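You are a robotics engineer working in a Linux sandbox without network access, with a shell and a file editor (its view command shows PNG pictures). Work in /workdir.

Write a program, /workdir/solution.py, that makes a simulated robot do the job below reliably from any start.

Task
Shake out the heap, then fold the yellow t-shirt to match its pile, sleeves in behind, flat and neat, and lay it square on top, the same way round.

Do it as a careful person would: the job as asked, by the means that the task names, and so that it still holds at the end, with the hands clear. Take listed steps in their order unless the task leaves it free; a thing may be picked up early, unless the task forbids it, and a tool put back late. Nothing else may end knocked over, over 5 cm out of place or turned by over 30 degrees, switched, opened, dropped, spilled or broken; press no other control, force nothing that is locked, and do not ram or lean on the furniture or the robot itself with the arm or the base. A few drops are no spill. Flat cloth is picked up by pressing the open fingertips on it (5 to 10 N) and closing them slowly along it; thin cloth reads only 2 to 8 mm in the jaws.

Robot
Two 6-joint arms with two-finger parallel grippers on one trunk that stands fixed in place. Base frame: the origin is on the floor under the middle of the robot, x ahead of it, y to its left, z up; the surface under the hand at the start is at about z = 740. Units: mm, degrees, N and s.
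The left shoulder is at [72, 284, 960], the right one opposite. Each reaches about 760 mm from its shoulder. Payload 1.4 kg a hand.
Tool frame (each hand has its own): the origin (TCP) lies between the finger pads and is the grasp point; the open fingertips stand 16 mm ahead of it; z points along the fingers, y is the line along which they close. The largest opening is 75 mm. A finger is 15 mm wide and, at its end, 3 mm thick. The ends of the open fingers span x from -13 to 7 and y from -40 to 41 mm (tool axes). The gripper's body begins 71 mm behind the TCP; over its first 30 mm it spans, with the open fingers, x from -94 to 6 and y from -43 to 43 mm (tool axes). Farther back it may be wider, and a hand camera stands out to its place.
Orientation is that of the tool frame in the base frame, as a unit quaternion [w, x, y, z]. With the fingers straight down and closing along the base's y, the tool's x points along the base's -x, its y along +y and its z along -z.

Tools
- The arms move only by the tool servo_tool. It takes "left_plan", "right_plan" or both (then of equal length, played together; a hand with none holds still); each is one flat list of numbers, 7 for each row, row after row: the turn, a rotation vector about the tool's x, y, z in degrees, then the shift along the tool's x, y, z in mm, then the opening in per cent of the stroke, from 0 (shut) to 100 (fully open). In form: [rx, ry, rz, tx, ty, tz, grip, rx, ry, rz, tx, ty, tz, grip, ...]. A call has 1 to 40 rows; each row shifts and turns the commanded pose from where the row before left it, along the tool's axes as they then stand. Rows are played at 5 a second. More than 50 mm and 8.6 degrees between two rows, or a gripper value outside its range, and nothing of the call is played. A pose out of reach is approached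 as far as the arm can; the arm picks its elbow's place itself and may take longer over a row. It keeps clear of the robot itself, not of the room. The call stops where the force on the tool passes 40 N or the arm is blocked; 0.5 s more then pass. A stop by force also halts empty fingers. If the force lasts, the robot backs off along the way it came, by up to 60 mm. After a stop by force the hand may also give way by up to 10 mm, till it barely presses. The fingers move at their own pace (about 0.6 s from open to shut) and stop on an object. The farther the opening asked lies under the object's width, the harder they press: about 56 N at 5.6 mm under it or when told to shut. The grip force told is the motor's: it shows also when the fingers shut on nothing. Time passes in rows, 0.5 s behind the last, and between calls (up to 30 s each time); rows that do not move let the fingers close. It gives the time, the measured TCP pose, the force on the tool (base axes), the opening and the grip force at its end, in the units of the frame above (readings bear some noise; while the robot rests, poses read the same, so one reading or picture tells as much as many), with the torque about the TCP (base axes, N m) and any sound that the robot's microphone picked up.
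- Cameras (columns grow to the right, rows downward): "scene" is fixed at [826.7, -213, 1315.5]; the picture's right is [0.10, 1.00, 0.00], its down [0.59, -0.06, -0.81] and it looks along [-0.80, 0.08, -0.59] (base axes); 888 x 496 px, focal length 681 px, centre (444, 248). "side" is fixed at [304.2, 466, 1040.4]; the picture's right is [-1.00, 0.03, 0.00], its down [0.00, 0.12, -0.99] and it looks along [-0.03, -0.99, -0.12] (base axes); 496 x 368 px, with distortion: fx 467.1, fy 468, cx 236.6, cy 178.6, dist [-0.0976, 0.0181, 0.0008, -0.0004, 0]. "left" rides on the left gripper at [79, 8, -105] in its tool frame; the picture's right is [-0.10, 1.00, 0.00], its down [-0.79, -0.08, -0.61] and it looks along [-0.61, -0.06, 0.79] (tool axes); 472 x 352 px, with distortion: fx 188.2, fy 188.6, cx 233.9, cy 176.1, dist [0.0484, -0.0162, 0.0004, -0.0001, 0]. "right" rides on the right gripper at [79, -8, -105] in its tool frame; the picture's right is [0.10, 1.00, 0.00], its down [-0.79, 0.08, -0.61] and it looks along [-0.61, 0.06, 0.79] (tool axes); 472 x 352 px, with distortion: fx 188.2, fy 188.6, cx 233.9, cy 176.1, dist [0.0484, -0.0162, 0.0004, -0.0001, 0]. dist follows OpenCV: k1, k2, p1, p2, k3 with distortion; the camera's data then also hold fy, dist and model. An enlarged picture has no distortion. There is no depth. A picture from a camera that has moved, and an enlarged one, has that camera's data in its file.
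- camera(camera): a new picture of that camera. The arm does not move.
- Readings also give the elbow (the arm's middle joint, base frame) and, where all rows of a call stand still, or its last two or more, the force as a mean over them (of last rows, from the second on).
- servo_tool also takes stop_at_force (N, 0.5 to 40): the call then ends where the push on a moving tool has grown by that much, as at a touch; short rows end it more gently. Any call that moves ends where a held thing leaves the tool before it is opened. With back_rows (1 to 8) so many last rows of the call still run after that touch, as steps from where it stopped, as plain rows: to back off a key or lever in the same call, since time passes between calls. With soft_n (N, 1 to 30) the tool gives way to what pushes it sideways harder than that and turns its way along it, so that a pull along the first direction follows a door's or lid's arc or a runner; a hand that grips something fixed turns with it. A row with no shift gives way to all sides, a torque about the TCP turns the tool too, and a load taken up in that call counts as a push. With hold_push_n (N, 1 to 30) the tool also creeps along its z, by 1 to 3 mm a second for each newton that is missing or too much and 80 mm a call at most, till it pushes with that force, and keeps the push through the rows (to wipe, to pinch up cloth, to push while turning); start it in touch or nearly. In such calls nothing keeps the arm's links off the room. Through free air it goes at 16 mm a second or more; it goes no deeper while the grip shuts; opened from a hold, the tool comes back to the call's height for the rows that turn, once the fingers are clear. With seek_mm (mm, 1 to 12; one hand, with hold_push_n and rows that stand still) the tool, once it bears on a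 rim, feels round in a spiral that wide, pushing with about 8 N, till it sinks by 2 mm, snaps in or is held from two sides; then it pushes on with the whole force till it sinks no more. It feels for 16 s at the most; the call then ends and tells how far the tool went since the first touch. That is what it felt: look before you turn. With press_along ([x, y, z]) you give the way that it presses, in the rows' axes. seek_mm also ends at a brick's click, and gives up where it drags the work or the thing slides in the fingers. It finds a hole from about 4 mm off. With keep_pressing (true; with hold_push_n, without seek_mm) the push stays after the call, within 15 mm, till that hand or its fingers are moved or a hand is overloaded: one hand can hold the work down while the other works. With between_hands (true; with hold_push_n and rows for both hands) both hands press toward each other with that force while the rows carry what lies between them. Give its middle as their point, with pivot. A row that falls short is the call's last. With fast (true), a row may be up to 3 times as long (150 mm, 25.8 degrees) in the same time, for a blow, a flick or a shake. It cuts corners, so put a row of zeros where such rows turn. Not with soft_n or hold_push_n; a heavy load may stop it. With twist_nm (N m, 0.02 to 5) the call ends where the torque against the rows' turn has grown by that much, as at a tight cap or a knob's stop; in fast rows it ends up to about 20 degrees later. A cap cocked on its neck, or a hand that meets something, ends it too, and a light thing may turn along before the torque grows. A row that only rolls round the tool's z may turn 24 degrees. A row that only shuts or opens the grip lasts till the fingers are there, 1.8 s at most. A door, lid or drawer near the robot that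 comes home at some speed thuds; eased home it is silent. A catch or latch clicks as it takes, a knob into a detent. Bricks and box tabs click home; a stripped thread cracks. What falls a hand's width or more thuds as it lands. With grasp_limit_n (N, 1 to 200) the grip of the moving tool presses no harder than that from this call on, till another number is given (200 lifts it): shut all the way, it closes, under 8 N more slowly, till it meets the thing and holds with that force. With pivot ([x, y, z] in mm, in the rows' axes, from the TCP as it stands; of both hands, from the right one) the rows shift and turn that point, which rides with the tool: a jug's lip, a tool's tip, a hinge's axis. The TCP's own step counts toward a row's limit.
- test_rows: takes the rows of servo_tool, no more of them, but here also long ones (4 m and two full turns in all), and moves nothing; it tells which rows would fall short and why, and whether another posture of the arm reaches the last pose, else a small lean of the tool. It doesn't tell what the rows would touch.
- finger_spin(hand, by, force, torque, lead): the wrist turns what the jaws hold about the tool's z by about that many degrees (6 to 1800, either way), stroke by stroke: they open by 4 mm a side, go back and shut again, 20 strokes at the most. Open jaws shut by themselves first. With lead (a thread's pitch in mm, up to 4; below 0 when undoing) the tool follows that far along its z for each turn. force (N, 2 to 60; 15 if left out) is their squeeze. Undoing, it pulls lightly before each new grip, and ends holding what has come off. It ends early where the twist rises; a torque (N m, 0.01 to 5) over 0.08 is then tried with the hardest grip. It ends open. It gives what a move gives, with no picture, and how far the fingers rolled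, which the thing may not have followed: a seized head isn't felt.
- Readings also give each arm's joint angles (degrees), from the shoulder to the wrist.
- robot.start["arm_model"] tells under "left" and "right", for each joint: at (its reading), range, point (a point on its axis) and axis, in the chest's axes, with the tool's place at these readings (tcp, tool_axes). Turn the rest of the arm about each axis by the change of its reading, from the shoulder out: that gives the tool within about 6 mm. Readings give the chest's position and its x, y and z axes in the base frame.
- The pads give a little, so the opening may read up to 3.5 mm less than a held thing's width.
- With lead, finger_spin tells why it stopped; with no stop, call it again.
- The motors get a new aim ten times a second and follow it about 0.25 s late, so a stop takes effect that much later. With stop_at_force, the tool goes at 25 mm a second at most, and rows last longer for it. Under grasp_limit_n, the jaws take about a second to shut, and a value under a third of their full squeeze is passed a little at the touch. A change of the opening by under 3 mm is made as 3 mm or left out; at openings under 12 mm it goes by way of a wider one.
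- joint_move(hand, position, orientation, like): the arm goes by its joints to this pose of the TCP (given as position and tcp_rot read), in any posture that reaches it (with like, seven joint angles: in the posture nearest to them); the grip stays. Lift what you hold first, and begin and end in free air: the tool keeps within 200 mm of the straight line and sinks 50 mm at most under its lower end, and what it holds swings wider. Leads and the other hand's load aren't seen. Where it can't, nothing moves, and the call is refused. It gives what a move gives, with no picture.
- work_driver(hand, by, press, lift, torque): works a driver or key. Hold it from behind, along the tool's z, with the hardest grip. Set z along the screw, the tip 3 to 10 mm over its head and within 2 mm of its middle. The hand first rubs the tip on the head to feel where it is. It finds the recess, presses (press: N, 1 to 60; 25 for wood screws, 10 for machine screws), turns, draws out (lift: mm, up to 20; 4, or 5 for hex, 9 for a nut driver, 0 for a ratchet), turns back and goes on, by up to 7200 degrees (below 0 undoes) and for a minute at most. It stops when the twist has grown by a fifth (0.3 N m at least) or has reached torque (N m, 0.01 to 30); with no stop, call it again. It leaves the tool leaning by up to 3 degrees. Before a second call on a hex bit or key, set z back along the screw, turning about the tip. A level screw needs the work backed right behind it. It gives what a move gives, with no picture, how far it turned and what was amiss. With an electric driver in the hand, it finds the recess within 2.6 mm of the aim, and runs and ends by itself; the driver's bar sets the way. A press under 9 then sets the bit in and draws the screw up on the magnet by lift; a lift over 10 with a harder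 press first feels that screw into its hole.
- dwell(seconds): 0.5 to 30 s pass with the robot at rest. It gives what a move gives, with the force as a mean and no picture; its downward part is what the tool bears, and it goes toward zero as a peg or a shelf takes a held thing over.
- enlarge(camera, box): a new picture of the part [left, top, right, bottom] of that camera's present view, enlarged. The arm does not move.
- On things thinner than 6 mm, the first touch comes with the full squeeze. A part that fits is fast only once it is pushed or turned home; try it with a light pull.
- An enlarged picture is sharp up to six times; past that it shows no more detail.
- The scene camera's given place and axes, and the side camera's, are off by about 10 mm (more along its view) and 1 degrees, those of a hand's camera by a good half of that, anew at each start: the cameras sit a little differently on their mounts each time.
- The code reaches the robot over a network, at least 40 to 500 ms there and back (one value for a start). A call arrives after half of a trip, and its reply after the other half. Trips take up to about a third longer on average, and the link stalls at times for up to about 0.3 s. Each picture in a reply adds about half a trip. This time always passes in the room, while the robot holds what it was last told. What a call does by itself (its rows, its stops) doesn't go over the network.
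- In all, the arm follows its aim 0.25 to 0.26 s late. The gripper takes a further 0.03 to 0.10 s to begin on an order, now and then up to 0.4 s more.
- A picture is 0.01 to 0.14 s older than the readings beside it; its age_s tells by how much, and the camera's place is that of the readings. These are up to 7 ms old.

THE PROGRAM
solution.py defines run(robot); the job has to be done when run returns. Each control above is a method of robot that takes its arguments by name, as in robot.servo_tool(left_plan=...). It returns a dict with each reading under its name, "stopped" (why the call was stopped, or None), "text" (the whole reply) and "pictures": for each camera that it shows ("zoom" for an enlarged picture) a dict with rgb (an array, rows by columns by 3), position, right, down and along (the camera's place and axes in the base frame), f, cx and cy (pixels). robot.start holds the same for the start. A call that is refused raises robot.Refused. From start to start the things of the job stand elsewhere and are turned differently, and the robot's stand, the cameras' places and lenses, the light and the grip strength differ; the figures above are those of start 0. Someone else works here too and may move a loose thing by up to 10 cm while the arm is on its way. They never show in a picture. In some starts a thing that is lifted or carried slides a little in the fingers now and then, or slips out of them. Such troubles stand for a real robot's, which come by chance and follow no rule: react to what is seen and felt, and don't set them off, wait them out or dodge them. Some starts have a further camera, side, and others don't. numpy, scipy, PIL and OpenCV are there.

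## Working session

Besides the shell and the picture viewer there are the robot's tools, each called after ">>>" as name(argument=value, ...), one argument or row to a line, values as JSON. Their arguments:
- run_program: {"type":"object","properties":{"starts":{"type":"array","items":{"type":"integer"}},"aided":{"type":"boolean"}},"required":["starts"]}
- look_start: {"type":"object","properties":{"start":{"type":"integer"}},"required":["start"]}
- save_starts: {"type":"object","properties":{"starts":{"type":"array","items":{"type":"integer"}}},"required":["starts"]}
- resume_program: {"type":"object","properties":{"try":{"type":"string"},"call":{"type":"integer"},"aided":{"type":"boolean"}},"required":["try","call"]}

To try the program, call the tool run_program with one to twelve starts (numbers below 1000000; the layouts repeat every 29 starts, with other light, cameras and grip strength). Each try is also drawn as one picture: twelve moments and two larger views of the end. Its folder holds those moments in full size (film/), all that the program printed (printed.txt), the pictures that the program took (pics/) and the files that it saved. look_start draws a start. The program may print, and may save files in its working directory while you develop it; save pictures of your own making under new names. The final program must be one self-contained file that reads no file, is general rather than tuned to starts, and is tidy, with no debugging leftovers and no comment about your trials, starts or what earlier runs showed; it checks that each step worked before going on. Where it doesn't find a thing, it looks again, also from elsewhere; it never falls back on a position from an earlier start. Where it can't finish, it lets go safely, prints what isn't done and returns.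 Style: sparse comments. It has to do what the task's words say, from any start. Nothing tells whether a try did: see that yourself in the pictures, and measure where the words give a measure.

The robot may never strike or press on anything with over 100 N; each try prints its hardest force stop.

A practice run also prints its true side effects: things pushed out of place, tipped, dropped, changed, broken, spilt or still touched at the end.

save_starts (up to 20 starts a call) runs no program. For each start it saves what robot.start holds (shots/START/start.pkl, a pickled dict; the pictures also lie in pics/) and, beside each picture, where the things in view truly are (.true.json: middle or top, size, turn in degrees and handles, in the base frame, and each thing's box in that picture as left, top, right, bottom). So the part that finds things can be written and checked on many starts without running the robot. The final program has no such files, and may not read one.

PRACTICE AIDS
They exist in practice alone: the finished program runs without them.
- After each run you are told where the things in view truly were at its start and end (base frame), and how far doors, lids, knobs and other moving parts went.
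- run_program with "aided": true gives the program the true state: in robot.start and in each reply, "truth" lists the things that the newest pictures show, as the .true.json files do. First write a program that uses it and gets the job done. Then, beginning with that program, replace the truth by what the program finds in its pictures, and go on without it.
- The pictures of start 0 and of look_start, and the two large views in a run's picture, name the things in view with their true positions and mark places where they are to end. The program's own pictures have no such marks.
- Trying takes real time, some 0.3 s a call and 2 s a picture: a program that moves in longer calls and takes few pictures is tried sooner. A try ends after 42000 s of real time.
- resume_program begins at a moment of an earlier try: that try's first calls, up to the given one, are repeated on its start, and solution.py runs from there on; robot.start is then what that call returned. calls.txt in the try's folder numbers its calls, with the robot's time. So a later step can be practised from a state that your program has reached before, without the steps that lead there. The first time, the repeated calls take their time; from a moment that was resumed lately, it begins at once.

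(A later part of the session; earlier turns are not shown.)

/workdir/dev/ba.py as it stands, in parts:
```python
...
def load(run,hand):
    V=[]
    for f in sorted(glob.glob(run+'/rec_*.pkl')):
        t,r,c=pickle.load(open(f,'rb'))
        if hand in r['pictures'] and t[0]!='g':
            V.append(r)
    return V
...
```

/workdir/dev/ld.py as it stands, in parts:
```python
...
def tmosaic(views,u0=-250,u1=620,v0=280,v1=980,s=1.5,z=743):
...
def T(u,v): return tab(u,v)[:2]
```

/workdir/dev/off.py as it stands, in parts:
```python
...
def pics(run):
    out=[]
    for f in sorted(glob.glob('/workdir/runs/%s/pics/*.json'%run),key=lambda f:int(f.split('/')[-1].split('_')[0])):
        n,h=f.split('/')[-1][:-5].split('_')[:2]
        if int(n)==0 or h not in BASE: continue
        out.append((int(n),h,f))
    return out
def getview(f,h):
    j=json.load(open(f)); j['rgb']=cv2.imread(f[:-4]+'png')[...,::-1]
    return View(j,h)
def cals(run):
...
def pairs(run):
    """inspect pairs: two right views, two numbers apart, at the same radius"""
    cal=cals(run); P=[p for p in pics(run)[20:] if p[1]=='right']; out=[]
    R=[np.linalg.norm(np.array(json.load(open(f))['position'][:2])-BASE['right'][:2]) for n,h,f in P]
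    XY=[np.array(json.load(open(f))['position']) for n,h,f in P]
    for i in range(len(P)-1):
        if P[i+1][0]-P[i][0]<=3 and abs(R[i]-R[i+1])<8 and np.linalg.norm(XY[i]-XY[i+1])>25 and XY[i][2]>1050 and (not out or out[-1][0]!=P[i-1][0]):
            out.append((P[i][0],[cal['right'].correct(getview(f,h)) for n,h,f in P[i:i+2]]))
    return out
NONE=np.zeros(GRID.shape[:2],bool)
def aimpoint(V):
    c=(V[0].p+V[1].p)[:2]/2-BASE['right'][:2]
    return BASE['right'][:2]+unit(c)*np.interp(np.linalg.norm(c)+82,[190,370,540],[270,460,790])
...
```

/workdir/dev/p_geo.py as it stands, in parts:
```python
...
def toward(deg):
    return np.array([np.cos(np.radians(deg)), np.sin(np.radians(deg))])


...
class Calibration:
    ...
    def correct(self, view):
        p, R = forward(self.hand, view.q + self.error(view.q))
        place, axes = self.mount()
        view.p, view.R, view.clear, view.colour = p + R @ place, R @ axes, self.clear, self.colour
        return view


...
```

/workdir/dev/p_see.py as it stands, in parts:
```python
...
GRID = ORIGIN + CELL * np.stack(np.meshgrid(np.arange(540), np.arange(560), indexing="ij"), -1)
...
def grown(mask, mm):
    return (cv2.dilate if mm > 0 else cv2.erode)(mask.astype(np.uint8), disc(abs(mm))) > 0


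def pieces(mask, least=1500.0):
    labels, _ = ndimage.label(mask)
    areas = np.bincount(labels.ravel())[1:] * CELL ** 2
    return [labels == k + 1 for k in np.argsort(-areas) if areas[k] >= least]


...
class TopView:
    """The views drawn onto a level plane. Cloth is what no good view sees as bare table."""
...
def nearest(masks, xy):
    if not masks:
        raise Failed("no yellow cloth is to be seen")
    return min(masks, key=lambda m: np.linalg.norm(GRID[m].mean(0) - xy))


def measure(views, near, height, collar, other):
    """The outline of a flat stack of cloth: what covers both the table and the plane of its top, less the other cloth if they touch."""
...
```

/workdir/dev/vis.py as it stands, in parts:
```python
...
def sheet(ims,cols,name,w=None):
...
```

View /workdir/v/a.jpg

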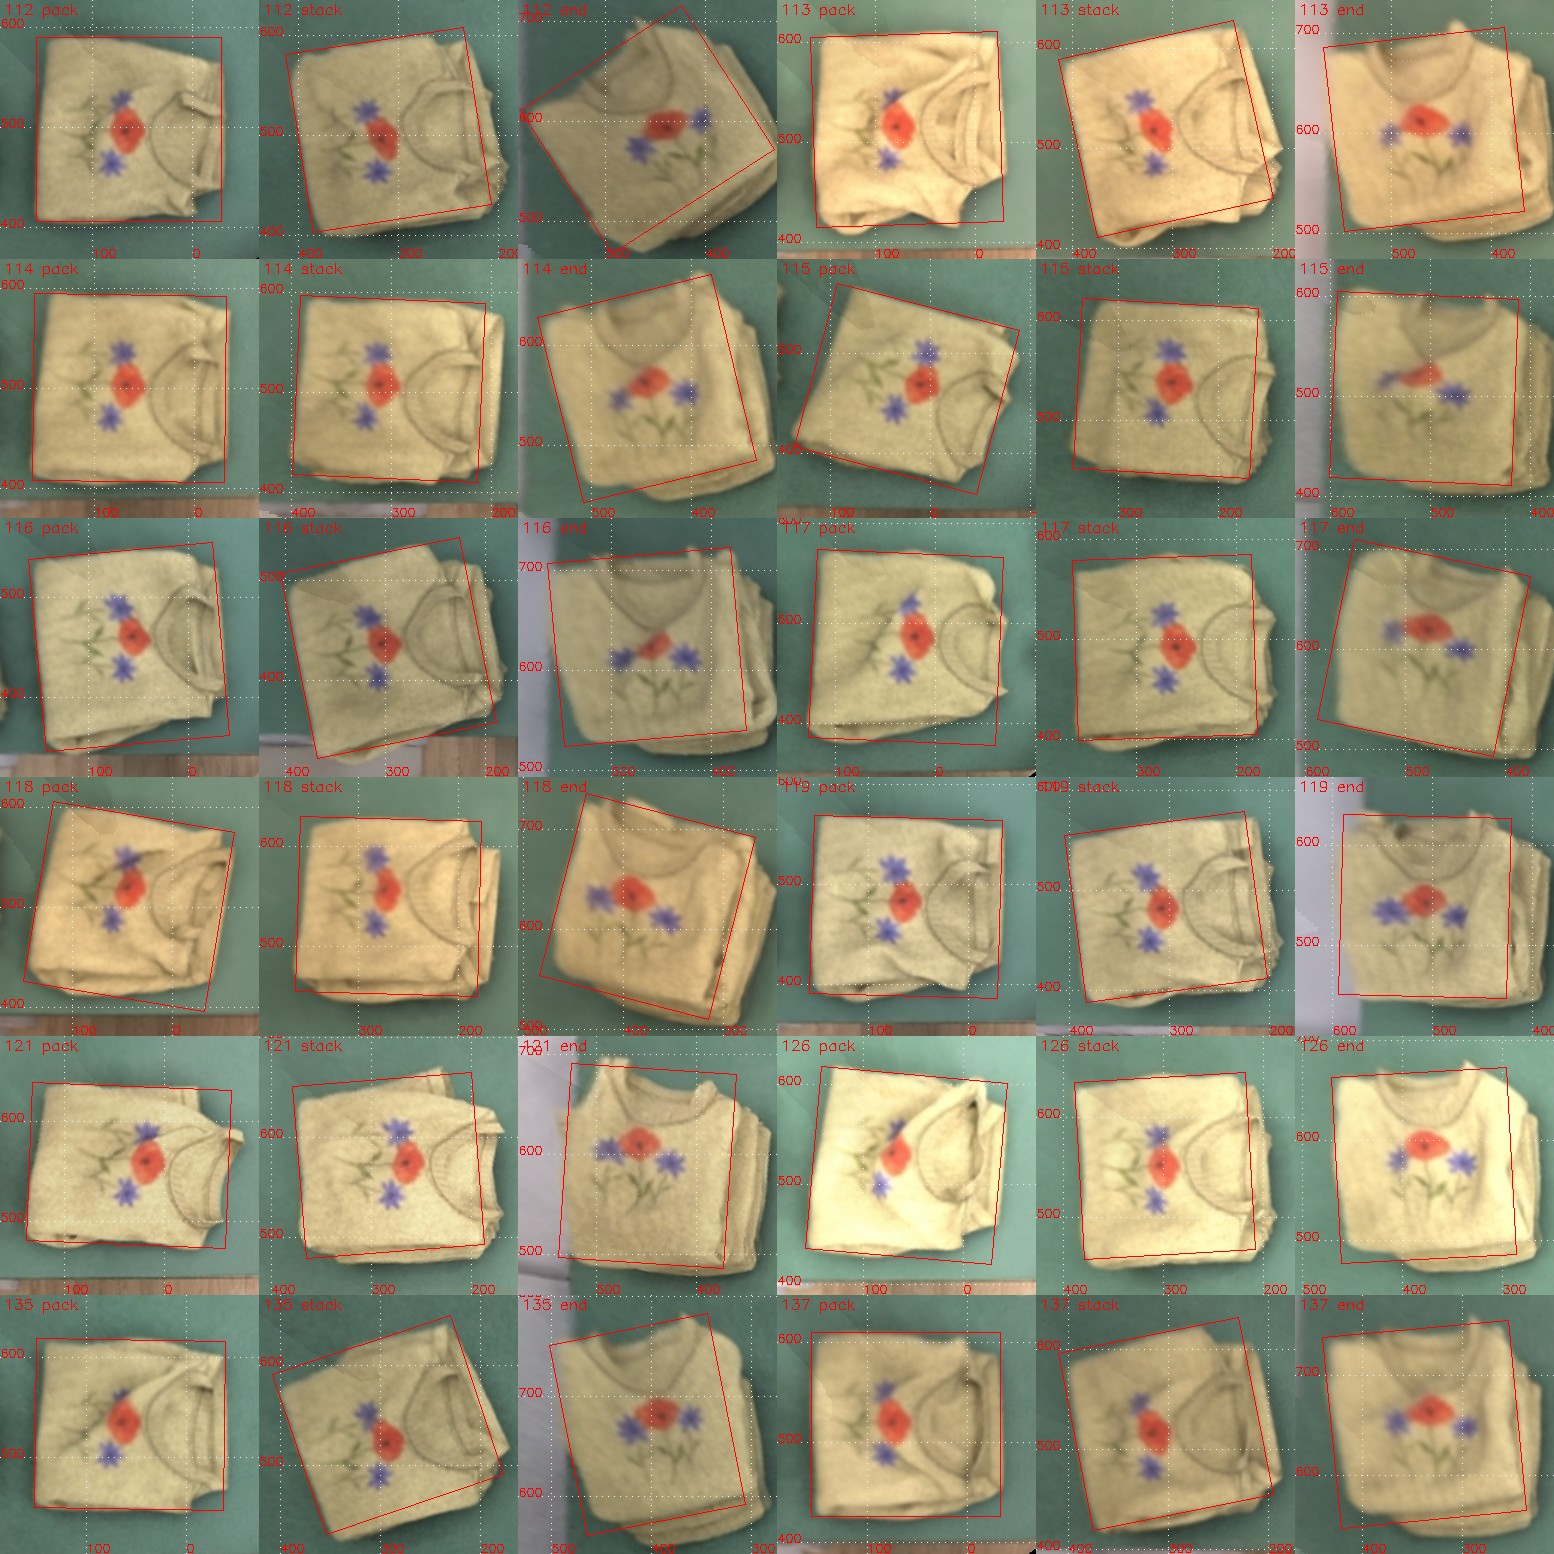

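```bash
cd /workdir/dev && cat > t089.py <<'EOF'
import numpy as np
np.set_printoptions(precision=0,suppress=True)
D={112:((735,-100),(824,-134),(751,-111),-101,(812,-82),(784,-129)),113:((779,-97),(845,-156),(777,-112),-125,(865,-106),(830,-134)),114:((714,-83),(786,-141),(721,-86),-121,(797,-90),(773,-143)),
115:((725,5),(779,-75),(720,-1),-134,(801,0),(757,-56)),116:((764,-104),(830,-166),(781,-110),-131,(821,-140),(807,-173)),117:((769,-82),(822,-170),(773,-96),-143,(827,-110),(782,-128)),
118:((718,-172),(777,-234),(718,-174),-147,(783,-243),(736,-241)),119:((732,-10),(790,-78),(739,-18),-137,(847,-31),(769,-57)),121:((745,-88),(811,-170),(747,-104),-135,(832,-68),(784,-110)),
126:((681,-137),(754,-202),(681,-143),-129,(739,-157),(716,-186)),135:((767,-197),(836,-251),(773,-195),-121,(841,-209),(810,-247)),137:((709,-223),(777,-291),(711,-226),-130,(771,-246),(740,-293))}
for k,(m,n,p,y,a,b) in D.items():
    t=np.radians(y+90); c=np.array([np.cos(t),np.sin(t)]); M=np.array([[-c[1],c[0]],c]); L=lambda q:M@(np.array(q)-p)
    print(k,'mid',L(m),'neck',L(n),'hem',L(a),L(b))
EOF
python3 t089.py; grep -n -i "stop" ../runs/089_start113/calls.txt | cut -c1-200 | head; head -3 ../runs/089_start113/calls.txt | cut -c1-200
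```

```text
112 mid [  8. -18.] neck [-9. 76.] hem [40. 54.] [-11.  36.]
113 mid [13. -7.] neck [ 3. 81.] hem [55. 69.] [12. 56.]
114 mid [-1. -8.] neck [-14.  84.] hem [36. 67.] [-22.  74.]
115 mid [ 8. -1.] neck [-12.  94.] hem [57. 58.] [-14.  65.]
116 mid [ -7. -17.] neck [-10.  74.] hem [ 4. 50.] [-30.  61.]
117 mid [  5. -14.] neck [-5. 89.] hem [35. 44.] [-12.  31.]
118 mid [ 1. -2.] neck [17. 82.] hem [17. 93.] [-21.  66.]
119 mid [  0. -11.] neck [-4. 79.] hem [70. 83.] [-5. 49.]
121 mid [ 10. -13.] neck [-1. 92.] hem [86. 35.] [22. 30.]
126 mid [ 5. -4.] neck [ 0. 94.] hem [26. 54.] [-11.  54.]
135 mid [-5. -4.] neck [-16.  83.] hem [23. 65.] [-26.  58.]
137 mid [ 1. -3.] neck [-7. 92.] hem [23. 59.] [-33.  65.]
1 0.9 s servo_tool
2 2.3 s servo_tool
3 2.6 s camera
```

```bash
cd /workdir/dev && cat > edges.py <<'EOF'
from off import *
ims=[]
for r in sorted(glob.glob('/workdir/runs/%s'%sys.argv[1]),key=lambda d:int(d.split('start')[1])):
    run=r.split('/')[-1]; PP=pairs(run); last=[n for n,h,f in pics(run) if h=='left'][-1]
    k=next((i for i,(n,V) in enumerate(PP) if n>last),len(PP)-1)
    p=measure(PP[k-2][1],aimpoint(PP[k-2][1]),40,toward(-135),NONE)
    m=nearest(pieces(TopView(PP[k][1],55).cloth,12000),p.middle)&grown(nearest(pieces(TopView(PP[k][1],40).cloth,12000),p.middle),3)
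    q=(GRID[m]-p.middle)@np.array([p.across,p.collar]).T; lo,hi=np.percentile(q,[0.3,99.7],axis=0)
    print(run,'edges out (near, far, fold, collar)',np.round([-lo[0]-90,hi[0]-90,-lo[1]-99.5,hi[1]-99.5]))
    im=cv2.imread(sorted(glob.glob(r+'/film/*'))[-1])[...,::-1]
    hsv=cv2.cvtColor(im,cv2.COLOR_RGB2HSV); y=((hsv[...,0]>17)&(hsv[...,0]<35)&(hsv[...,1]>70)&(hsv[...,2]>90)).astype(np.uint8)
    n,lab,st,c=cv2.connectedComponentsWithStats(y); c=c[1+st[1:,4].argmax()]
    im=cv2.resize(cv2.getRectSubPix(np.ascontiguousarray(im),(190,140),tuple(c)),None,fx=2,fy=2,interpolation=cv2.INTER_CUBIC)
    cv2.putText(im,run[9:],(3,14),0,.5,(255,0,0),1); ims.append(im)
sheet(ims,4,'a')
EOF
timeout 500 python3 edges.py '089_*'
```

```text
089_start112 edges out (near, far, fold, collar) [-1. 16. -5.  4.]
089_start113 edges out (near, far, fold, collar) [ 4. 16. -6.  7.]
089_start114 edges out (near, far, fold, collar) [ 8.  1. -2. 11.]
089_start115 edges out (near, far, fold, collar) [-4.  4. -3.  3.]
089_start116 edges out (near, far, fold, collar) [14. 10.  9. -5.]
089_start117 edges out (near, far, fold, collar) [8. 9. 1. 0.]
089_start118 edges out (near, far, fold, collar) [ 4.  5. -3. 10.]
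089_start119 edges out (near, far, fold, collar) [ 3. -1. -1.  3.]
089_start121 edges out (near, far, fold, collar) [-1. 10.  2.  7.]
089_start126 edges out (near, far, fold, collar) [ 1. 12. -7.  1.]
089_start135 edges out (near, far, fold, collar) [  8.   2. -10.  11.]
089_start137 edges out (near, far, fold, collar) [ 4. 12. -7.  9.]
```

View /workdir/runs/089_start113/film.png

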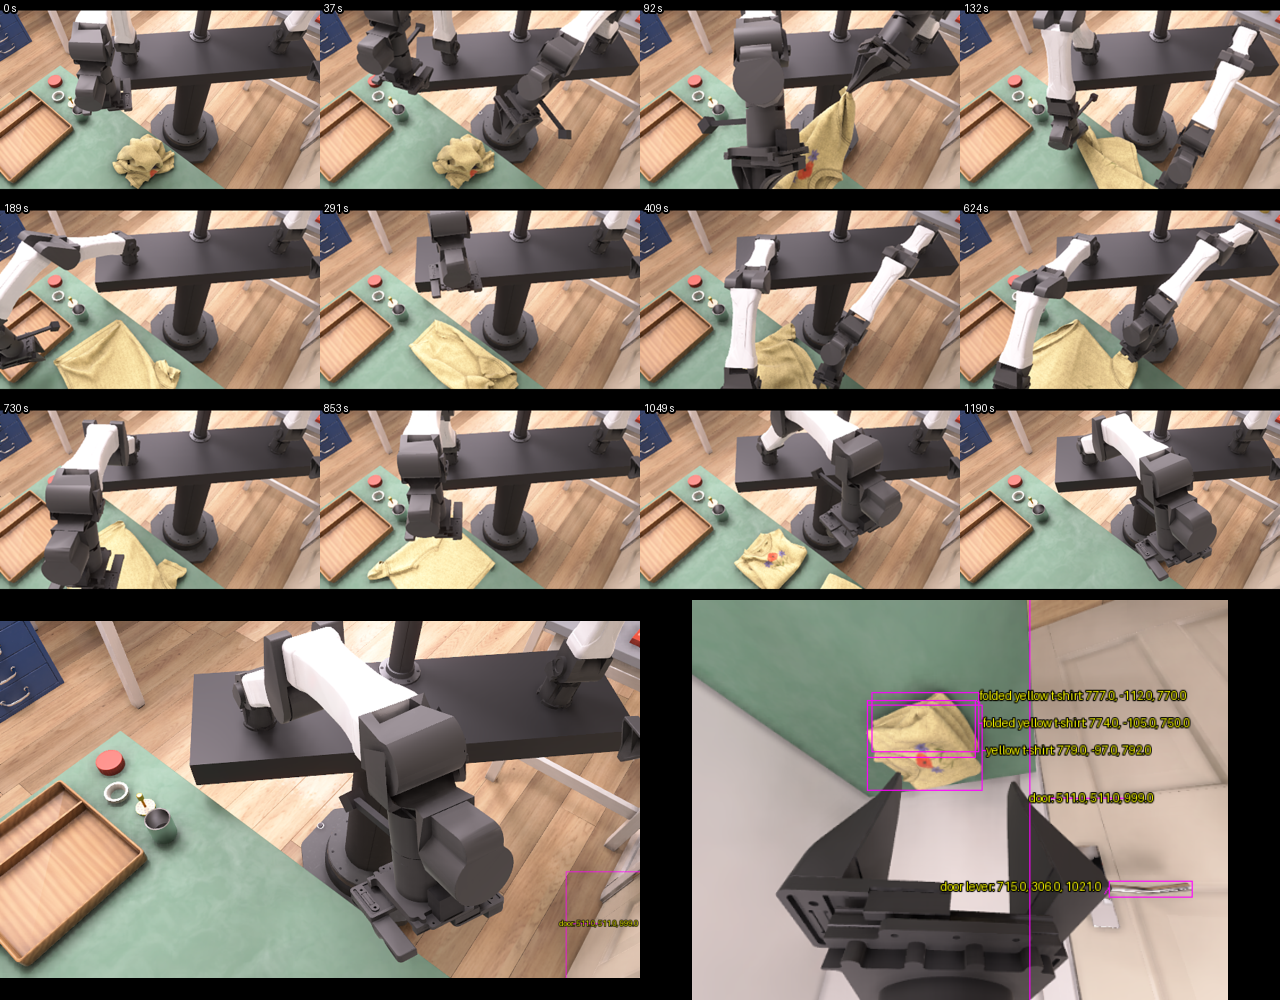

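View /workdir/v/a.jpg

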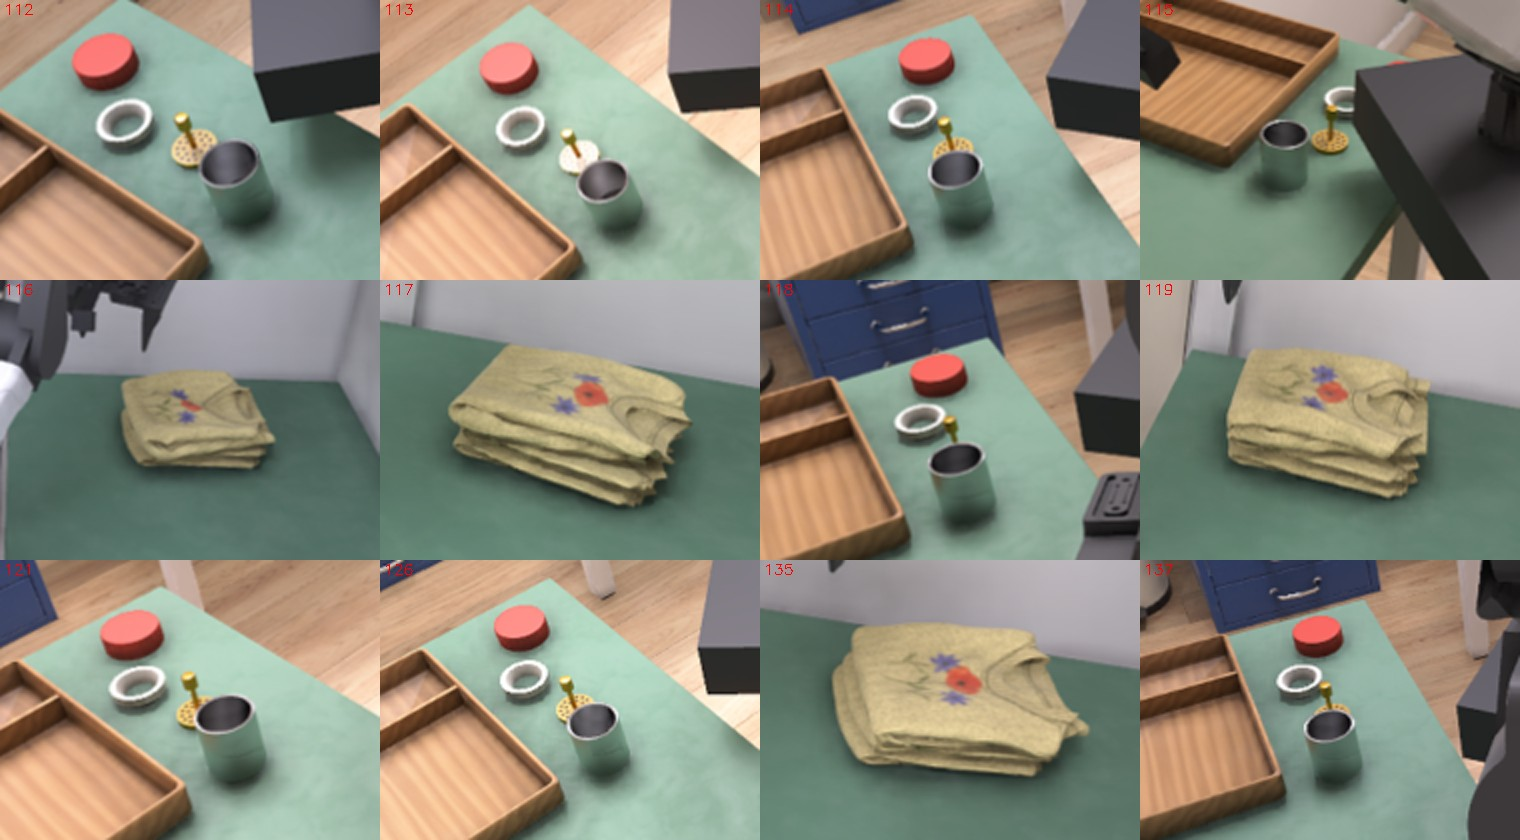

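```bash
cd /workdir/dev && cat > story.py <<'EOF'
from off import *
run=sys.argv[1]; cal=cals(run)
C=[l.split() for l in open('/workdir/runs/%s/calls.txt'%run)]; T={int(c[0]):float(c[1]) for c in C}; T[0]=0
P=pics(run)[20:]; Z={n:json.load(open(f))['position'][2] for n,h,f in P}
groups=[]
for n,h,f in P:
    if Z[n]<1050: continue
    if groups and n-groups[-1][-1][0]<=2: groups[-1].append((n,h,f))
    else: groups.append([(n,h,f)])
ims=[]; hand={n:h for n,h,f in P}
for g,nx in zip(groups,groups[1:]):
    if len(g)<3: continue
    print(g[0][0],' '.join(hand[k][0].upper() if k in hand else '%.1f'%(T[k]-T[k-1]) for k in range(g[-1][0]+1,nx[0][0])))
    im,pt=tmosaic([cal[h].correct(getview(f,h)) for n,h,f in g[:3]],-250,500,280,900,2.5)
    cv2.putText(im,str(g[0][0]),(30,14),0,.5,(255,255,0),1); ims.append(im)
sheet(ims,5,'b')
EOF
python3 story.py 089_start113 | cut -c1-260; sed -n 60,150p p_rig.py
```

```text
55 3.0 1.0
99 2.5 0.2 L R 1.6 0.2 4.2 0.3 0.5 1.9 1.6 1.0 3.0 1.0 1.0 1.0 1.9 0.3 2.6 4.4 1.8 2.6 1.2
154 0.3 1.6 R 2.7 1.8 2.0 1.0 1.4 0.9 2.0 0.3 1.6
171 1.9 R 1.0 2.0 1.8 1.2 2.6 0.3 1.5 0.3
215 1.8 R 0.3 0.3 1.9 4.0 2.0 2.6 1.3 2.2
230 4.6 0.2
237 0.2 L R 1.1 6.5 1.0 2.0 0.3 4.9 6.8 1.8 2.4 1.2 2.8 0.3 1.5 0.3 1.5 0.3 2.8 1.8 3.2 1.0 1.4
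266 1.6 L R 0.3 0.4 2.2 1.6 1.0 L 1.0 1.2 1.1 1.8 0.3 2.4 4.4 1.8 2.4 1.2 2.8 0.3 1.5 0.3
294 2.2 1.6 1.0 2.7 1.0 1.0 1.1 1.1
307 0.3 L R 2.0 4.1 1.8 2.4 1.2 2.2 0.3 1.5 0.3 1.5 0.3 4.2 0.3 0.5 1.9 1.6 1.0
332 0.4 L R 1.8 2.4 1.2 2.0 0.3 1.6 0.2 1.6 0.3 4.2 0.3 0.5 2.0 1.0 1.0 6.2 1.4 2.0 2.4 1.1 1.5 0.2 1.6
363 0.4 2.2 L R 2.6 1.0 1.0 1.1 1.0 1.8 0.3 0.3 0.3 0.3 0.3 2.0 4.0 1.8 2.4 1.3
388 0.3 L R 0.4 2.0 1.7 1.0 2.7 1.0 1.0 1.0 1.9 0.3
406 2.0 L R 0.3 1.5 0.3 4.0 0.2 0.5 2.2 1.6 1.2 2.7 1.0 1.8 0.3 0.3 0.3 0.3 0.3 2.1 4.0 2.0 1.8
435 0.3 L R 1.5 0.3 3.9 0.3 0.4 2.2 1.6 1.0 3.6 1.0 1.2 1.8 0.3 0.3 0.3 0.3
459 1.2 L R 1.5 0.3 1.5 0.3 3.9 0.3 0.4 2.0 1.6 1.1 2.6 1.1 1.1 1.0 1.9 0.3 2.7 4.4 1.8 2.4 1.3
563 0.3 1.8 L R 2.5 1.2 2.2 0.3 1.6 0.2
578 2.1 L R 2.8 1.1 1.1 1.0 1.9 0.3 2.8 4.4 1.8 2.4 1.2 2.0 0.3 1.5 0.3 1.5
602 1.3 L R 0.3 1.6 0.2 1.6 0.2 2.9 0.3 1.9 1.2 1.7 1.1 2.2 1.8 1.2 2.0 0.3 1.5 0.3
652 0.3 2.0 1.5 1.0 2.0 1.8 1.2 2.6
665 2.5 R 1.9 1.6 1.0 3.0 1.8 1.2 2.0 0.3
680 0.3 R 2.1 1.6 1.0 4.9 1.9 2.3 1.0
707 2.4 R 0.3 1.7 0.3 3.1 1.5 11.5 1.6
721 1.4 R 1.6 2.5 0.3 1.6 0.2 3.1 1.5 3.9
736 2.5 L R 0.3 3.2 1.6 3.8 0.9 2.0 2.0 0.3
752 1.9 2.0 2.4 0.3 1.5 0.3


def beam_gap(arm):
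    gaps = np.hypot(*np.maximum(arm[:, ::2] - [BEAM - 5, 840], 0).T) - RADII
    return gaps[arm[:, 0] > 100].min()


def gap(poses):
    return clearance([skeleton(h, *poses[h]) for h in BASE], 18)


def polar(hand, head, radius, z):
    return np.r_[BASE[hand][:2] + radius * toward(head), z]


class Rig:
    def __init__(self, robot):
        self.robot, self.last = robot, robot.start
        self.cal = {h: Calibration(h) for h in BASE}
        self.front = None
        self.command = {h: self.reading(h) for h in BASE}
        self.grip = {h: min(100.0, robot.start[h + "_opening"] / 0.75) for h in BASE}

    def reading(self, hand):
        w, x, y, z = self.last[hand + "_tcp_rot"]
        R = Rotation.from_quat([x, y, z, w]).as_matrix()
        return self.last[hand + "_position"] + R @ TCP_TO_TIP, R

    def position(self, hand):
        return self.cal[hand].true_pose(*self.reading(hand))[0]

    def target(self, hand):
        p, R = self.cal[hand].true_pose(*self.command[hand])
        return p, stance_of(hand, p, R)

    def lag(self, hand):
        return self.position(hand) - self.target(hand)[0]

    def force(self, hand):
        return np.array(self.last[hand + "_ft_force"], float)

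    def opening(self, hand):
        return self.last[hand + "_opening"]

    def plan(self, paths, speed, turn):
        """Pose and grip of each hand, step by step. A path's points are (position, stance, grip); None keeps the one before."""
        now, steps = {h: np.r_[(*self.target(h), self.grip[h])] for h in paths}, []
        for points in zip(*paths.values()):
            ends = {}
            for h, (p, stance, grip, *_) in zip(paths, points):
                p, stance = within_reach(h, now[h][:3] if p is None else p, now[h][3:6] if stance is None else stance, self.front)
                ends[h] = np.r_[p, stance, now[h][6] if grip is None else grip]
            count = max([1, *points[0][3:]] + [np.linalg.norm((ends[h] - now[h])[:3]) / speed for h in paths]
                        + [(np.linalg.norm((ends[h] - now[h])[3:6])) / turn for h in paths])
            for k in np.linspace(0, 1, int(np.ceil(count - 0.05)) + 1)[1:]:
                steps.append(self.step({h: now[h] + k * (ends[h] - now[h]) for h in paths}))
            now = ends
        return steps

    def step(self, states):
        """Poses and grips for one step; the left hand leans farther where it has to duck under the right arm."""
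        options = []
        for duck in (0, 5, 10, 17, 25, 35):
            options.append({})
            for h, state in states.items():
                p, stance = within_reach(h, state[:3], state[3:6] + duck * X * (h == "left"), self.front)
                options[-1][h] = self.cal[h].read_pose(p, axes_of(h, p, stance)), state[6]
            if self.gap_at(options[-1]) > 16:
                return options[-1]
        best = max(options, key=self.gap_at)
        if self.gap_at(best) < min(-4, gap(self.command) - 5):
            raise Stopped("the arms would come too close")
        return best

    def gap_at(self, step):
        return gap({**self.command, **{h: pose for h, (pose, _) in step.items()}})

    def rows(self, steps):
        """The steps split as finely as the robot asks, and the servo rows for as many as one call takes."""
        now, fine, rows = dict(self.command), [], {h: [] for h in steps[0]}
        for step in steps:
            moves = {h: (p - now[h][0], rotvec(now[h][1].T @ R)) for h, ((p, R), _) in step.items()}
            parts = 1 + int(np.max(np.linalg.norm(list(moves.values()), axis=2) / [140, 25]))
            for _ in range(parts):
                for h, move in moves.items():
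                    (p, R), (shift, spin) = now[h], np.divide(move, parts)
                    rows[h].append([*spin, *(R.T @ shift + TCP_TO_TIP - turned(spin) @ TCP_TO_TIP), step[h][1]])
                    now[h] = p + shift, R @ turned(spin)
                fine.append({h: (now[h], step[h][1]) for h in step})
        return fine, {h + "_plan": np.ravel(r[:40]).tolist() for h, r in rows.items()}
Traceback (most recent call last):
  File "/workdir/dev/story.py", line 13, in <module>
    print(g[0][0],' '.join(hand[k][0].upper() if k in hand else '%.1f'%(T[k]-T[k-1]) for k in range(g[-1][0]+1,nx[0][0])))
                  ~~~~~~~~^^^^^^^^^^^^^^^^^^^^^^^^^^^^^^^^^^^^^^^^^^^^^^^^^^^^^^^^^^^^^^^^^^^^^^^^^^^^^^^^^^^^^^^^^^^^^^^
  File "/workdir/dev/story.py", line 13, in <genexpr>
    print(g[0][0],' '.join(hand[k][0].upper() if k in hand else '%.1f'%(T[k]-T[k-1]) for k in range(g[-1][0]+1,nx[0][0])))
                                                                        ~^^^
KeyError: 817
```

View /workdir/v/b.jpg

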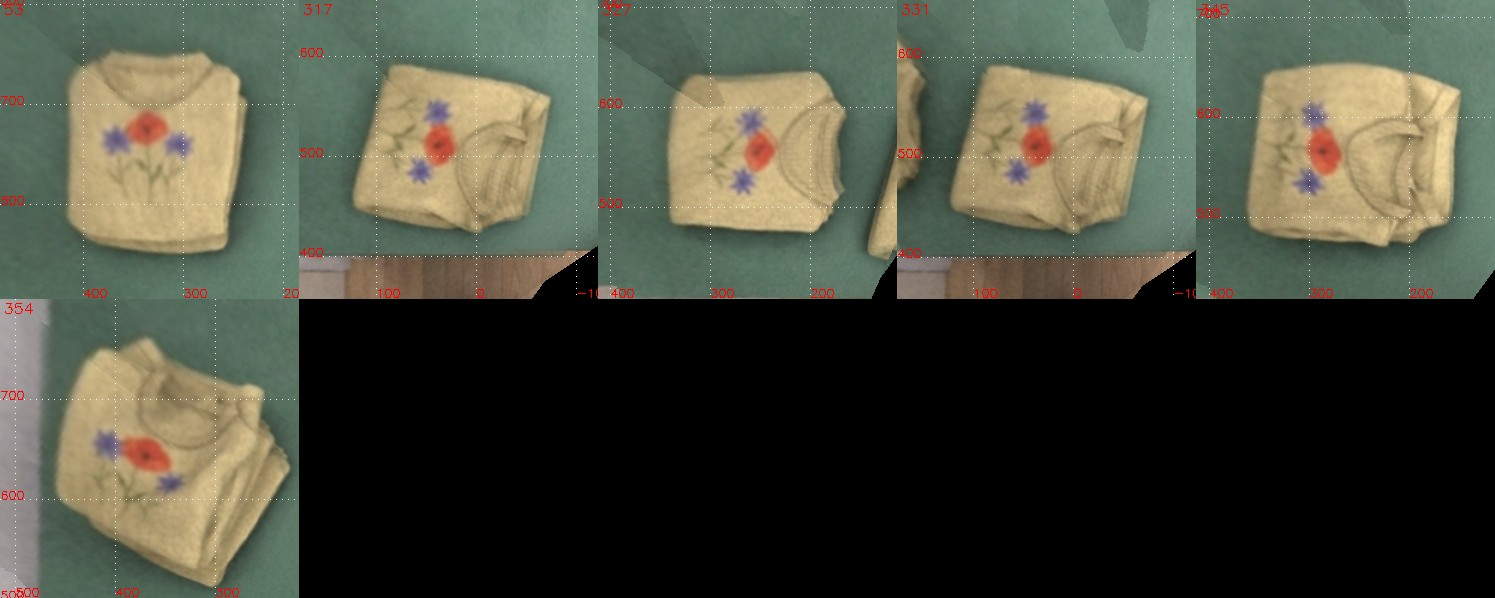

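```bash
cd /workdir/dev && ls ../runs/089_start113/pics | grep -c png; grep -c camera ../runs/089_start113/calls.txt; ls ../runs/089_start113/pics | grep png | sort -n | sed -n '1,8p;24,60p' | tr '\n' ' '; sed -n 150,200p p_rig.py
```

```text
203
199
000_left.png 000_right.png 000_scene.png 000_side.png 003_right.png 005_right.png 008_right.png 010_right.png 050_left.png 055_right.png 057_right.png 059_right.png 062_right.png 064_right.png 067_left.png 068_right.png 099_right.png 101_right.png 103_right.png 106_left.png 107_right.png 127_right.png 129_right.png 132_right.png 134_left.png 135_right.png 154_right.png 156_right.png 158_right.png 161_right.png 171_right.png 173_right.png 175_right.png 177_right.png 186_right.png 188_right.png 191_right.png 199_right.png 202_right.png 204_right.png 206_right.png 215_right.png 217_right.png 219_right.png 221_right.png 
    def room(self, **paths):
        """The least gap between the arms on the way."""
        try:
            return min(map(self.gap_at, self.plan(paths, 55.0, 12.0)))
        except Failed:
            return -np.inf

    def possible(self, **paths):
        try:
            return "fall short" not in self.robot.test_rows(**self.rows(self.plan(paths, 110.0, 24.0))[1])["text"]
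        except (Failed, self.robot.Refused):
            return False

    def go(self, speed=60.0, turn=12.0, guard=None, **paths):
        """Moves one or both hands; raises Stopped if the motion is cut short."""
        steps = self.plan(paths, speed, turn)
        while steps:
            steps, plans = self.rows(steps)
            rows = np.reshape(list(plans.values()), (-1, 7))
            fast = np.linalg.norm(rows[:, :3], axis=1).max() > 8.5 or np.linalg.norm(rows[:, 3:6], axis=1).max() > 49
            self.last = self.robot.servo_tool(fast=bool(fast), **plans, **({"stop_at_force": guard} if guard else {}))
            short = re.search(r"as far as the arm can: row (\d+).*short by ([\d.]+) mm", self.last["text"])
            done = min(int(short.group(1)) if short else 40, len(steps))
            for h, (pose, grip) in steps[done - 1].items():
                self.command[h], self.grip[h] = pose, grip
            if why := self.last["stopped"]:
                for h in paths:
                    self.grip[h] = 0.0 if self.opening(h) < 12 else min(100.0, self.opening(h) / 0.75)
                    self.settle(h)
                raise Stopped(why)
            for h in re.findall(r"(left|right) hand out of reach", self.last["text"]):
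                self.settle(h)
            if short and float(short.group(2)) > 20:
                raise Stopped("a pose was out of reach")
            steps = steps[done:]

    def settle(self, hand):
        """Commands the pose in which the hand stands, since after a motion was cut short the command is not known."""
        self.command[hand] = self.reading(hand)
        with suppress(self.robot.Refused):
            self.last = self.robot.joint_move(hand=hand, position=self.last[hand + "_position"], orientation=self.last[hand + "_tcp_rot"],
                                              like=self.last[hand + "_joint angles"])

    def view(self, hand):
        return self.cal[hand].correct(View(self.robot.camera(camera=hand)["pictures"][hand], hand))

    def look(self, hand, p, stance):
        self.go(**{hand: [(p, stance, 100), (None, None, None)]})
        return self.view(hand)
```

```bash
cd /workdir/dev && python3 - <<'EOF'
s=open('story.py').read()
s=s.replace("P=pics(run)[20:];","P=[(int(c[0]),h,f) for c,(n,h,f) in zip([c for c in C if c[3]=='camera'],pics(run))][20:]; JM={int(c[0]) for c in C if c[3]=='joint_move'};")
s=s.replace("if k in hand else","if k in hand else 'JM' if k in JM else")
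open('story.py','w').write(s)
EOF
python3 story.py 089_start113 | cut -c1-200; for r in ../runs/089_*; do echo $r $(grep joint_move $r/calls.txt | cut -d' ' -f1); done
```

```text
45 3.6 L R 1.9 1.6 1.0 3.0 1.0 1.1 1.1 1.0 1.0 1.8 0.3 0.3 0.3 0.3 0.3 2.1 4.0 2.0 1.8 2.4 3.8 1.8 1.4 2.4
81 3.7 L R 2.0 1.5 1.0 3.6 1.0 1.0 1.8 0.3 0.3 0.3 2.0 4.0 2.0 2.5 1.1 2.5
105 4.2 L R 1.9 1.6 1.0 3.0 1.0 1.0 1.0 1.9 0.3 2.6 4.4 1.8 2.6 1.2 2.0
128 3.0 R 1.9 1.2 1.6 1.0 2.2 1.8 1.2 2.0
143 2.6 R 2.0 1.5 1.0 2.4 1.8 1.2 2.2
157 2.7 1.8 2.0 1.0 1.4 0.9 2.0
169 2.6 R 1.9 1.6 1.0 2.0 1.8 1.2 2.6
183 2.7 R 2.0 1.6 1.0 3.0 1.7 1.2 2.0
197 4.1 L R 2.0 1.2 1.6 1.0 3.7 1.0 1.0 1.0 1.2 1.8 0.3 0.3 0.3 1.9 4.0 2.0 2.6 1.3 2.2
230 4.6 L R 1.9 2.1 1.0 1.7 L 2.0 1.6 1.1 6.5 1.0 2.0 0.3 4.9 6.8 1.8 2.4 1.2 2.8
256 2.8 1.8 3.2 1.0 1.4 1.0 2.6
268 4.1 L R 2.2 1.6 1.0 2.9 1.0 1.2 1.1 1.8 0.3 2.4 4.4 1.8 2.4 1.2 2.8
291 4.0 L R 2.2 1.6 1.0 2.7 1.0 1.0 1.1 1.1 1.0 1.1 1.8 0.3 0.3 0.3 0.3 0.3 2.0 4.1 1.8 2.4 1.2 2.2
321 4.2 L R 1.9 1.6 1.0 2.8 0.9 1.0 1.1 1.8 0.4 2.4 4.3 1.8 2.4 1.2 2.0
344 4.2 L R 2.0 JM JM 6.2 1.4 2.0 2.4 1.1 1.5
361 4.1 L R 2.2 1.6 1.0 2.6 1.0 1.0 1.1 1.0 1.8 0.3 0.3 0.3 0.3 0.3 2.0 4.0 1.8 2.4 1.3 2.2
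389 4.1 L R 2.0 1.7 1.0 2.7 1.0 1.0 1.0 1.9 0.3 2.6 4.4 1.8 2.4 1.2 2.0
412 4.0 L R 2.2 1.6 1.2 2.7 1.0 1.8 0.3 0.3 0.3 0.3 0.3 2.1 4.0 2.0 1.8 2.4 3.8 1.8 1.3 2.2
440 3.9 L R 2.2 1.6 1.0 3.6 1.0 1.2 1.8 0.3 0.3 0.3 0.3 0.3 2.2 4.2 2.0 2.4 1.2 2.6
466 3.9 L R 2.0 1.6 1.1 2.6 1.1 1.1 1.0 1.9 0.3 2.7 4.4 1.8 2.4 1.3 2.0
489 3.8 L R 2.1 1.6 1.1 2.6 1.0 1.2 1.0 2.1 0.3 2.0 4.1 1.8 2.5 1.2 2.2
512 4.0 L R 1.5 1.2 2.1 2.2 1.2 1.4
526 4.0 L R 1.9 1.6 1.0 2.7 1.0 1.1 1.0 2.1 0.3 2.6 4.4 1.9 2.4 1.2 2.0
549 3.7 L R 2.0 1.6 1.0 2.6 1.0 1.0 1.0 1.1 1.8 0.3 0.3 0.3 1.8 4.0 1.9 2.5 1.2 2.2
575 4.2 L R 2.1 1.7 1.0 2.8 1.1 1.1 1.0 1.9 0.3 2.8 4.4 1.8 2.4 1.2 2.0
598 2.7 1.8 2.0 1.0 1.3 1.4 2.0
610 2.9 R 1.9 1.2 1.7 1.1 2.2 1.8 1.2 2.0
625 2.7 R 1.9 1.6 1.1 3.0 2.0 1.2 2.2
639 2.6 1.8 2.0 1.0 1.4 1.0 2.0
651 2.6 R 2.0 1.5 1.0 2.0 1.8 1.2 2.6
665 2.5 R 1.9 1.6 1.0 3.0 1.8 1.2 2.0
679 3.7 L R 2.1 1.6 1.0 4.9 1.9 2.3 1.0 1.8
695 2.8 1.6 2.8 1.0 2.4 1.8
738 3.2 1.6 3.8 0.9 2.0 2.0
751 4.0 L R 1.9 1.6 1.4 7.3 1.9 2.0 2.4
../runs/089_start112
../runs/089_start113 353 354
../runs/089_start114 303
../runs/089_start115
../runs/089_start116
../runs/089_start117
../runs/089_start118
../runs/089_start119 281
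../runs/089_start121
../runs/089_start126
../runs/089_start135 541
../runs/089_start137
```

View /workdir/v/b.jpg

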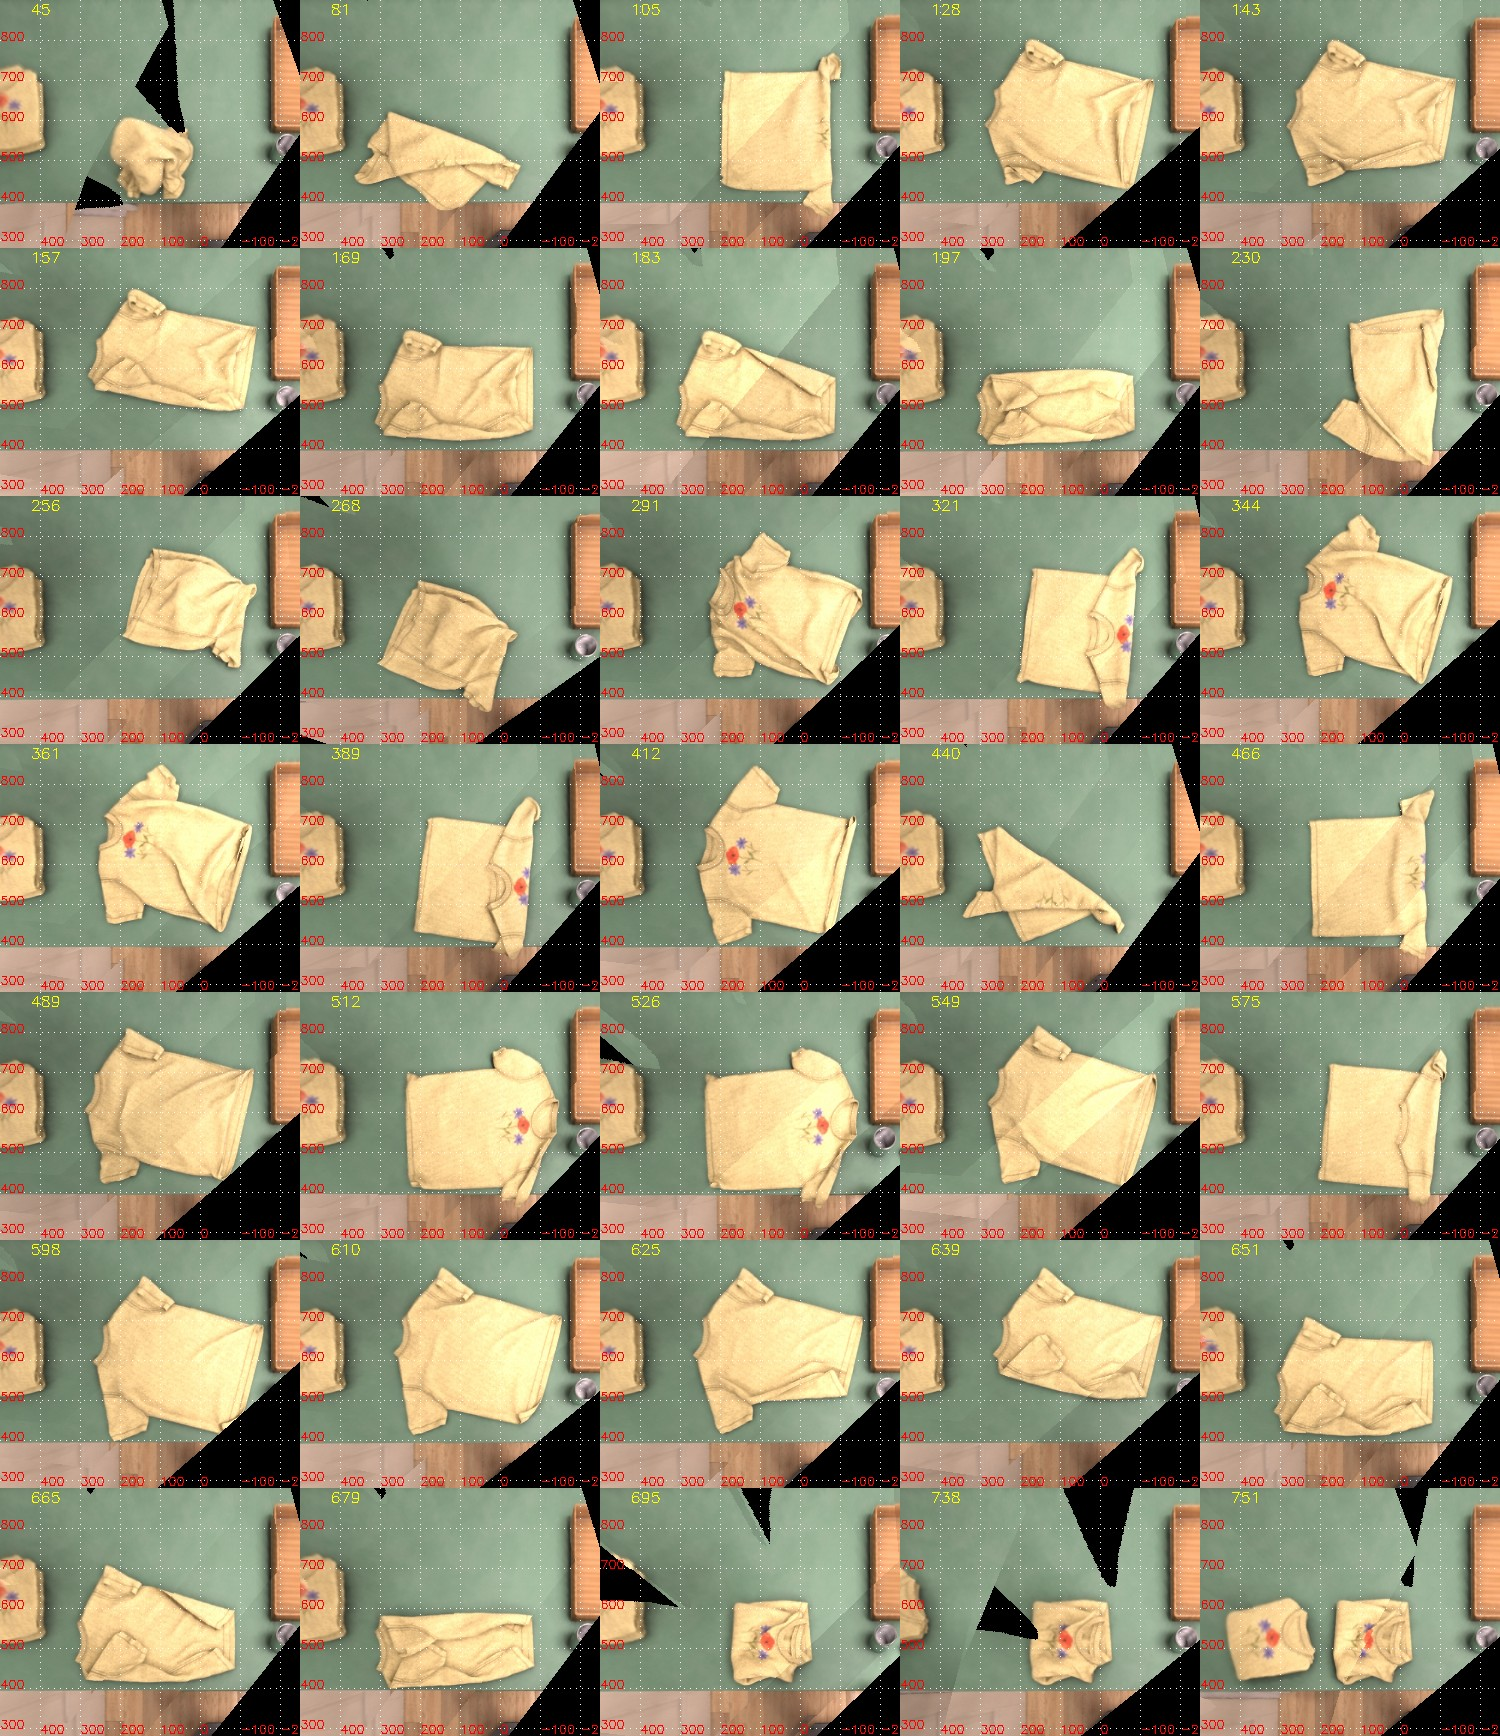

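```bash
cd /workdir && cmp solution.py runs/089_start137/solution.py && echo same; grep -n '#' solution.py; grep -n -E 'open\(|pickle|truth|print\(|self\.note|import ' solution.py; sed -n 1,36p solution.py
```

```text
same
20:# A hand's position is the point between its fingertips; all offsets are in tool axes.
38:# ---------------------------------------------------------------- geometry
129:# ---------------------------------------------------------------- cameras
297:# ---------------------------------------------------------------- moving
509:# heading, radius, height; lean, side lean, roll
519:# ---------------------------------------------------------------- seeing
685:# Half the outline of a flat t-shirt: across from its middle, and down from beside the neck.
814:# ---------------------------------------------------------------- handling cloth
1112:# ---------------------------------------------------------------- pushing a stack
1160:# ---------------------------------------------------------------- the job
1256:    # -- the pile
1299:    # -- shaking out
1433:    # -- folding
1537:    # -- stacking
2:import copy
3:import itertools
4:import re
5:from collections import namedtuple
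6:from contextlib import suppress
8:import cv2
9:import numpy as np
10:from scipy import ndimage
11:from scipy.optimize import least_squares, minimize
12:from scipy.spatial.distance import cdist
13:from scipy.spatial.transform import Rotation
1592:                print("Not done:", failure)
"""Shakes out a heaped t-shirt, folds it to match its pile, and lays it on top."""
import copy
import itertools
import re
from collections import namedtuple
from contextlib import suppress

import cv2
import numpy as np
from scipy import ndimage
from scipy.optimize import least_squares, minimize
from scipy.spatial.distance import cdist
from scipy.spatial.transform import Rotation

TABLE = 740.0
X, Y, UP = np.eye(3)
BASE = {"left": np.array([60.0, 300.0, 960.0]), "right": np.array([60.0, -300.0, 960.0])}
UPPER, FORE, ELBOW_KINK = 264.0, 252.2, 13.76
LINKS = np.array([[0, 0, UPPER], [-60.0, 0, 245.0], [0, 0, 74.0]])
# A hand's position is the point between its fingertips; all offsets are in tool axes.
TCP_TO_TIP = np.array([-3.0, 0.0, 16.0])
WRIST_TO_TIP = np.array([41.0, 0.0, 182.4])
FINGERTIPS = np.array([[7.3, -40.0, 0.0], [7.3, 40.0, 0.0]])


class Failed(Exception):
    pass


class Stopped(Failed):
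    pass


class OutOfReach(Failed):
    pass
```

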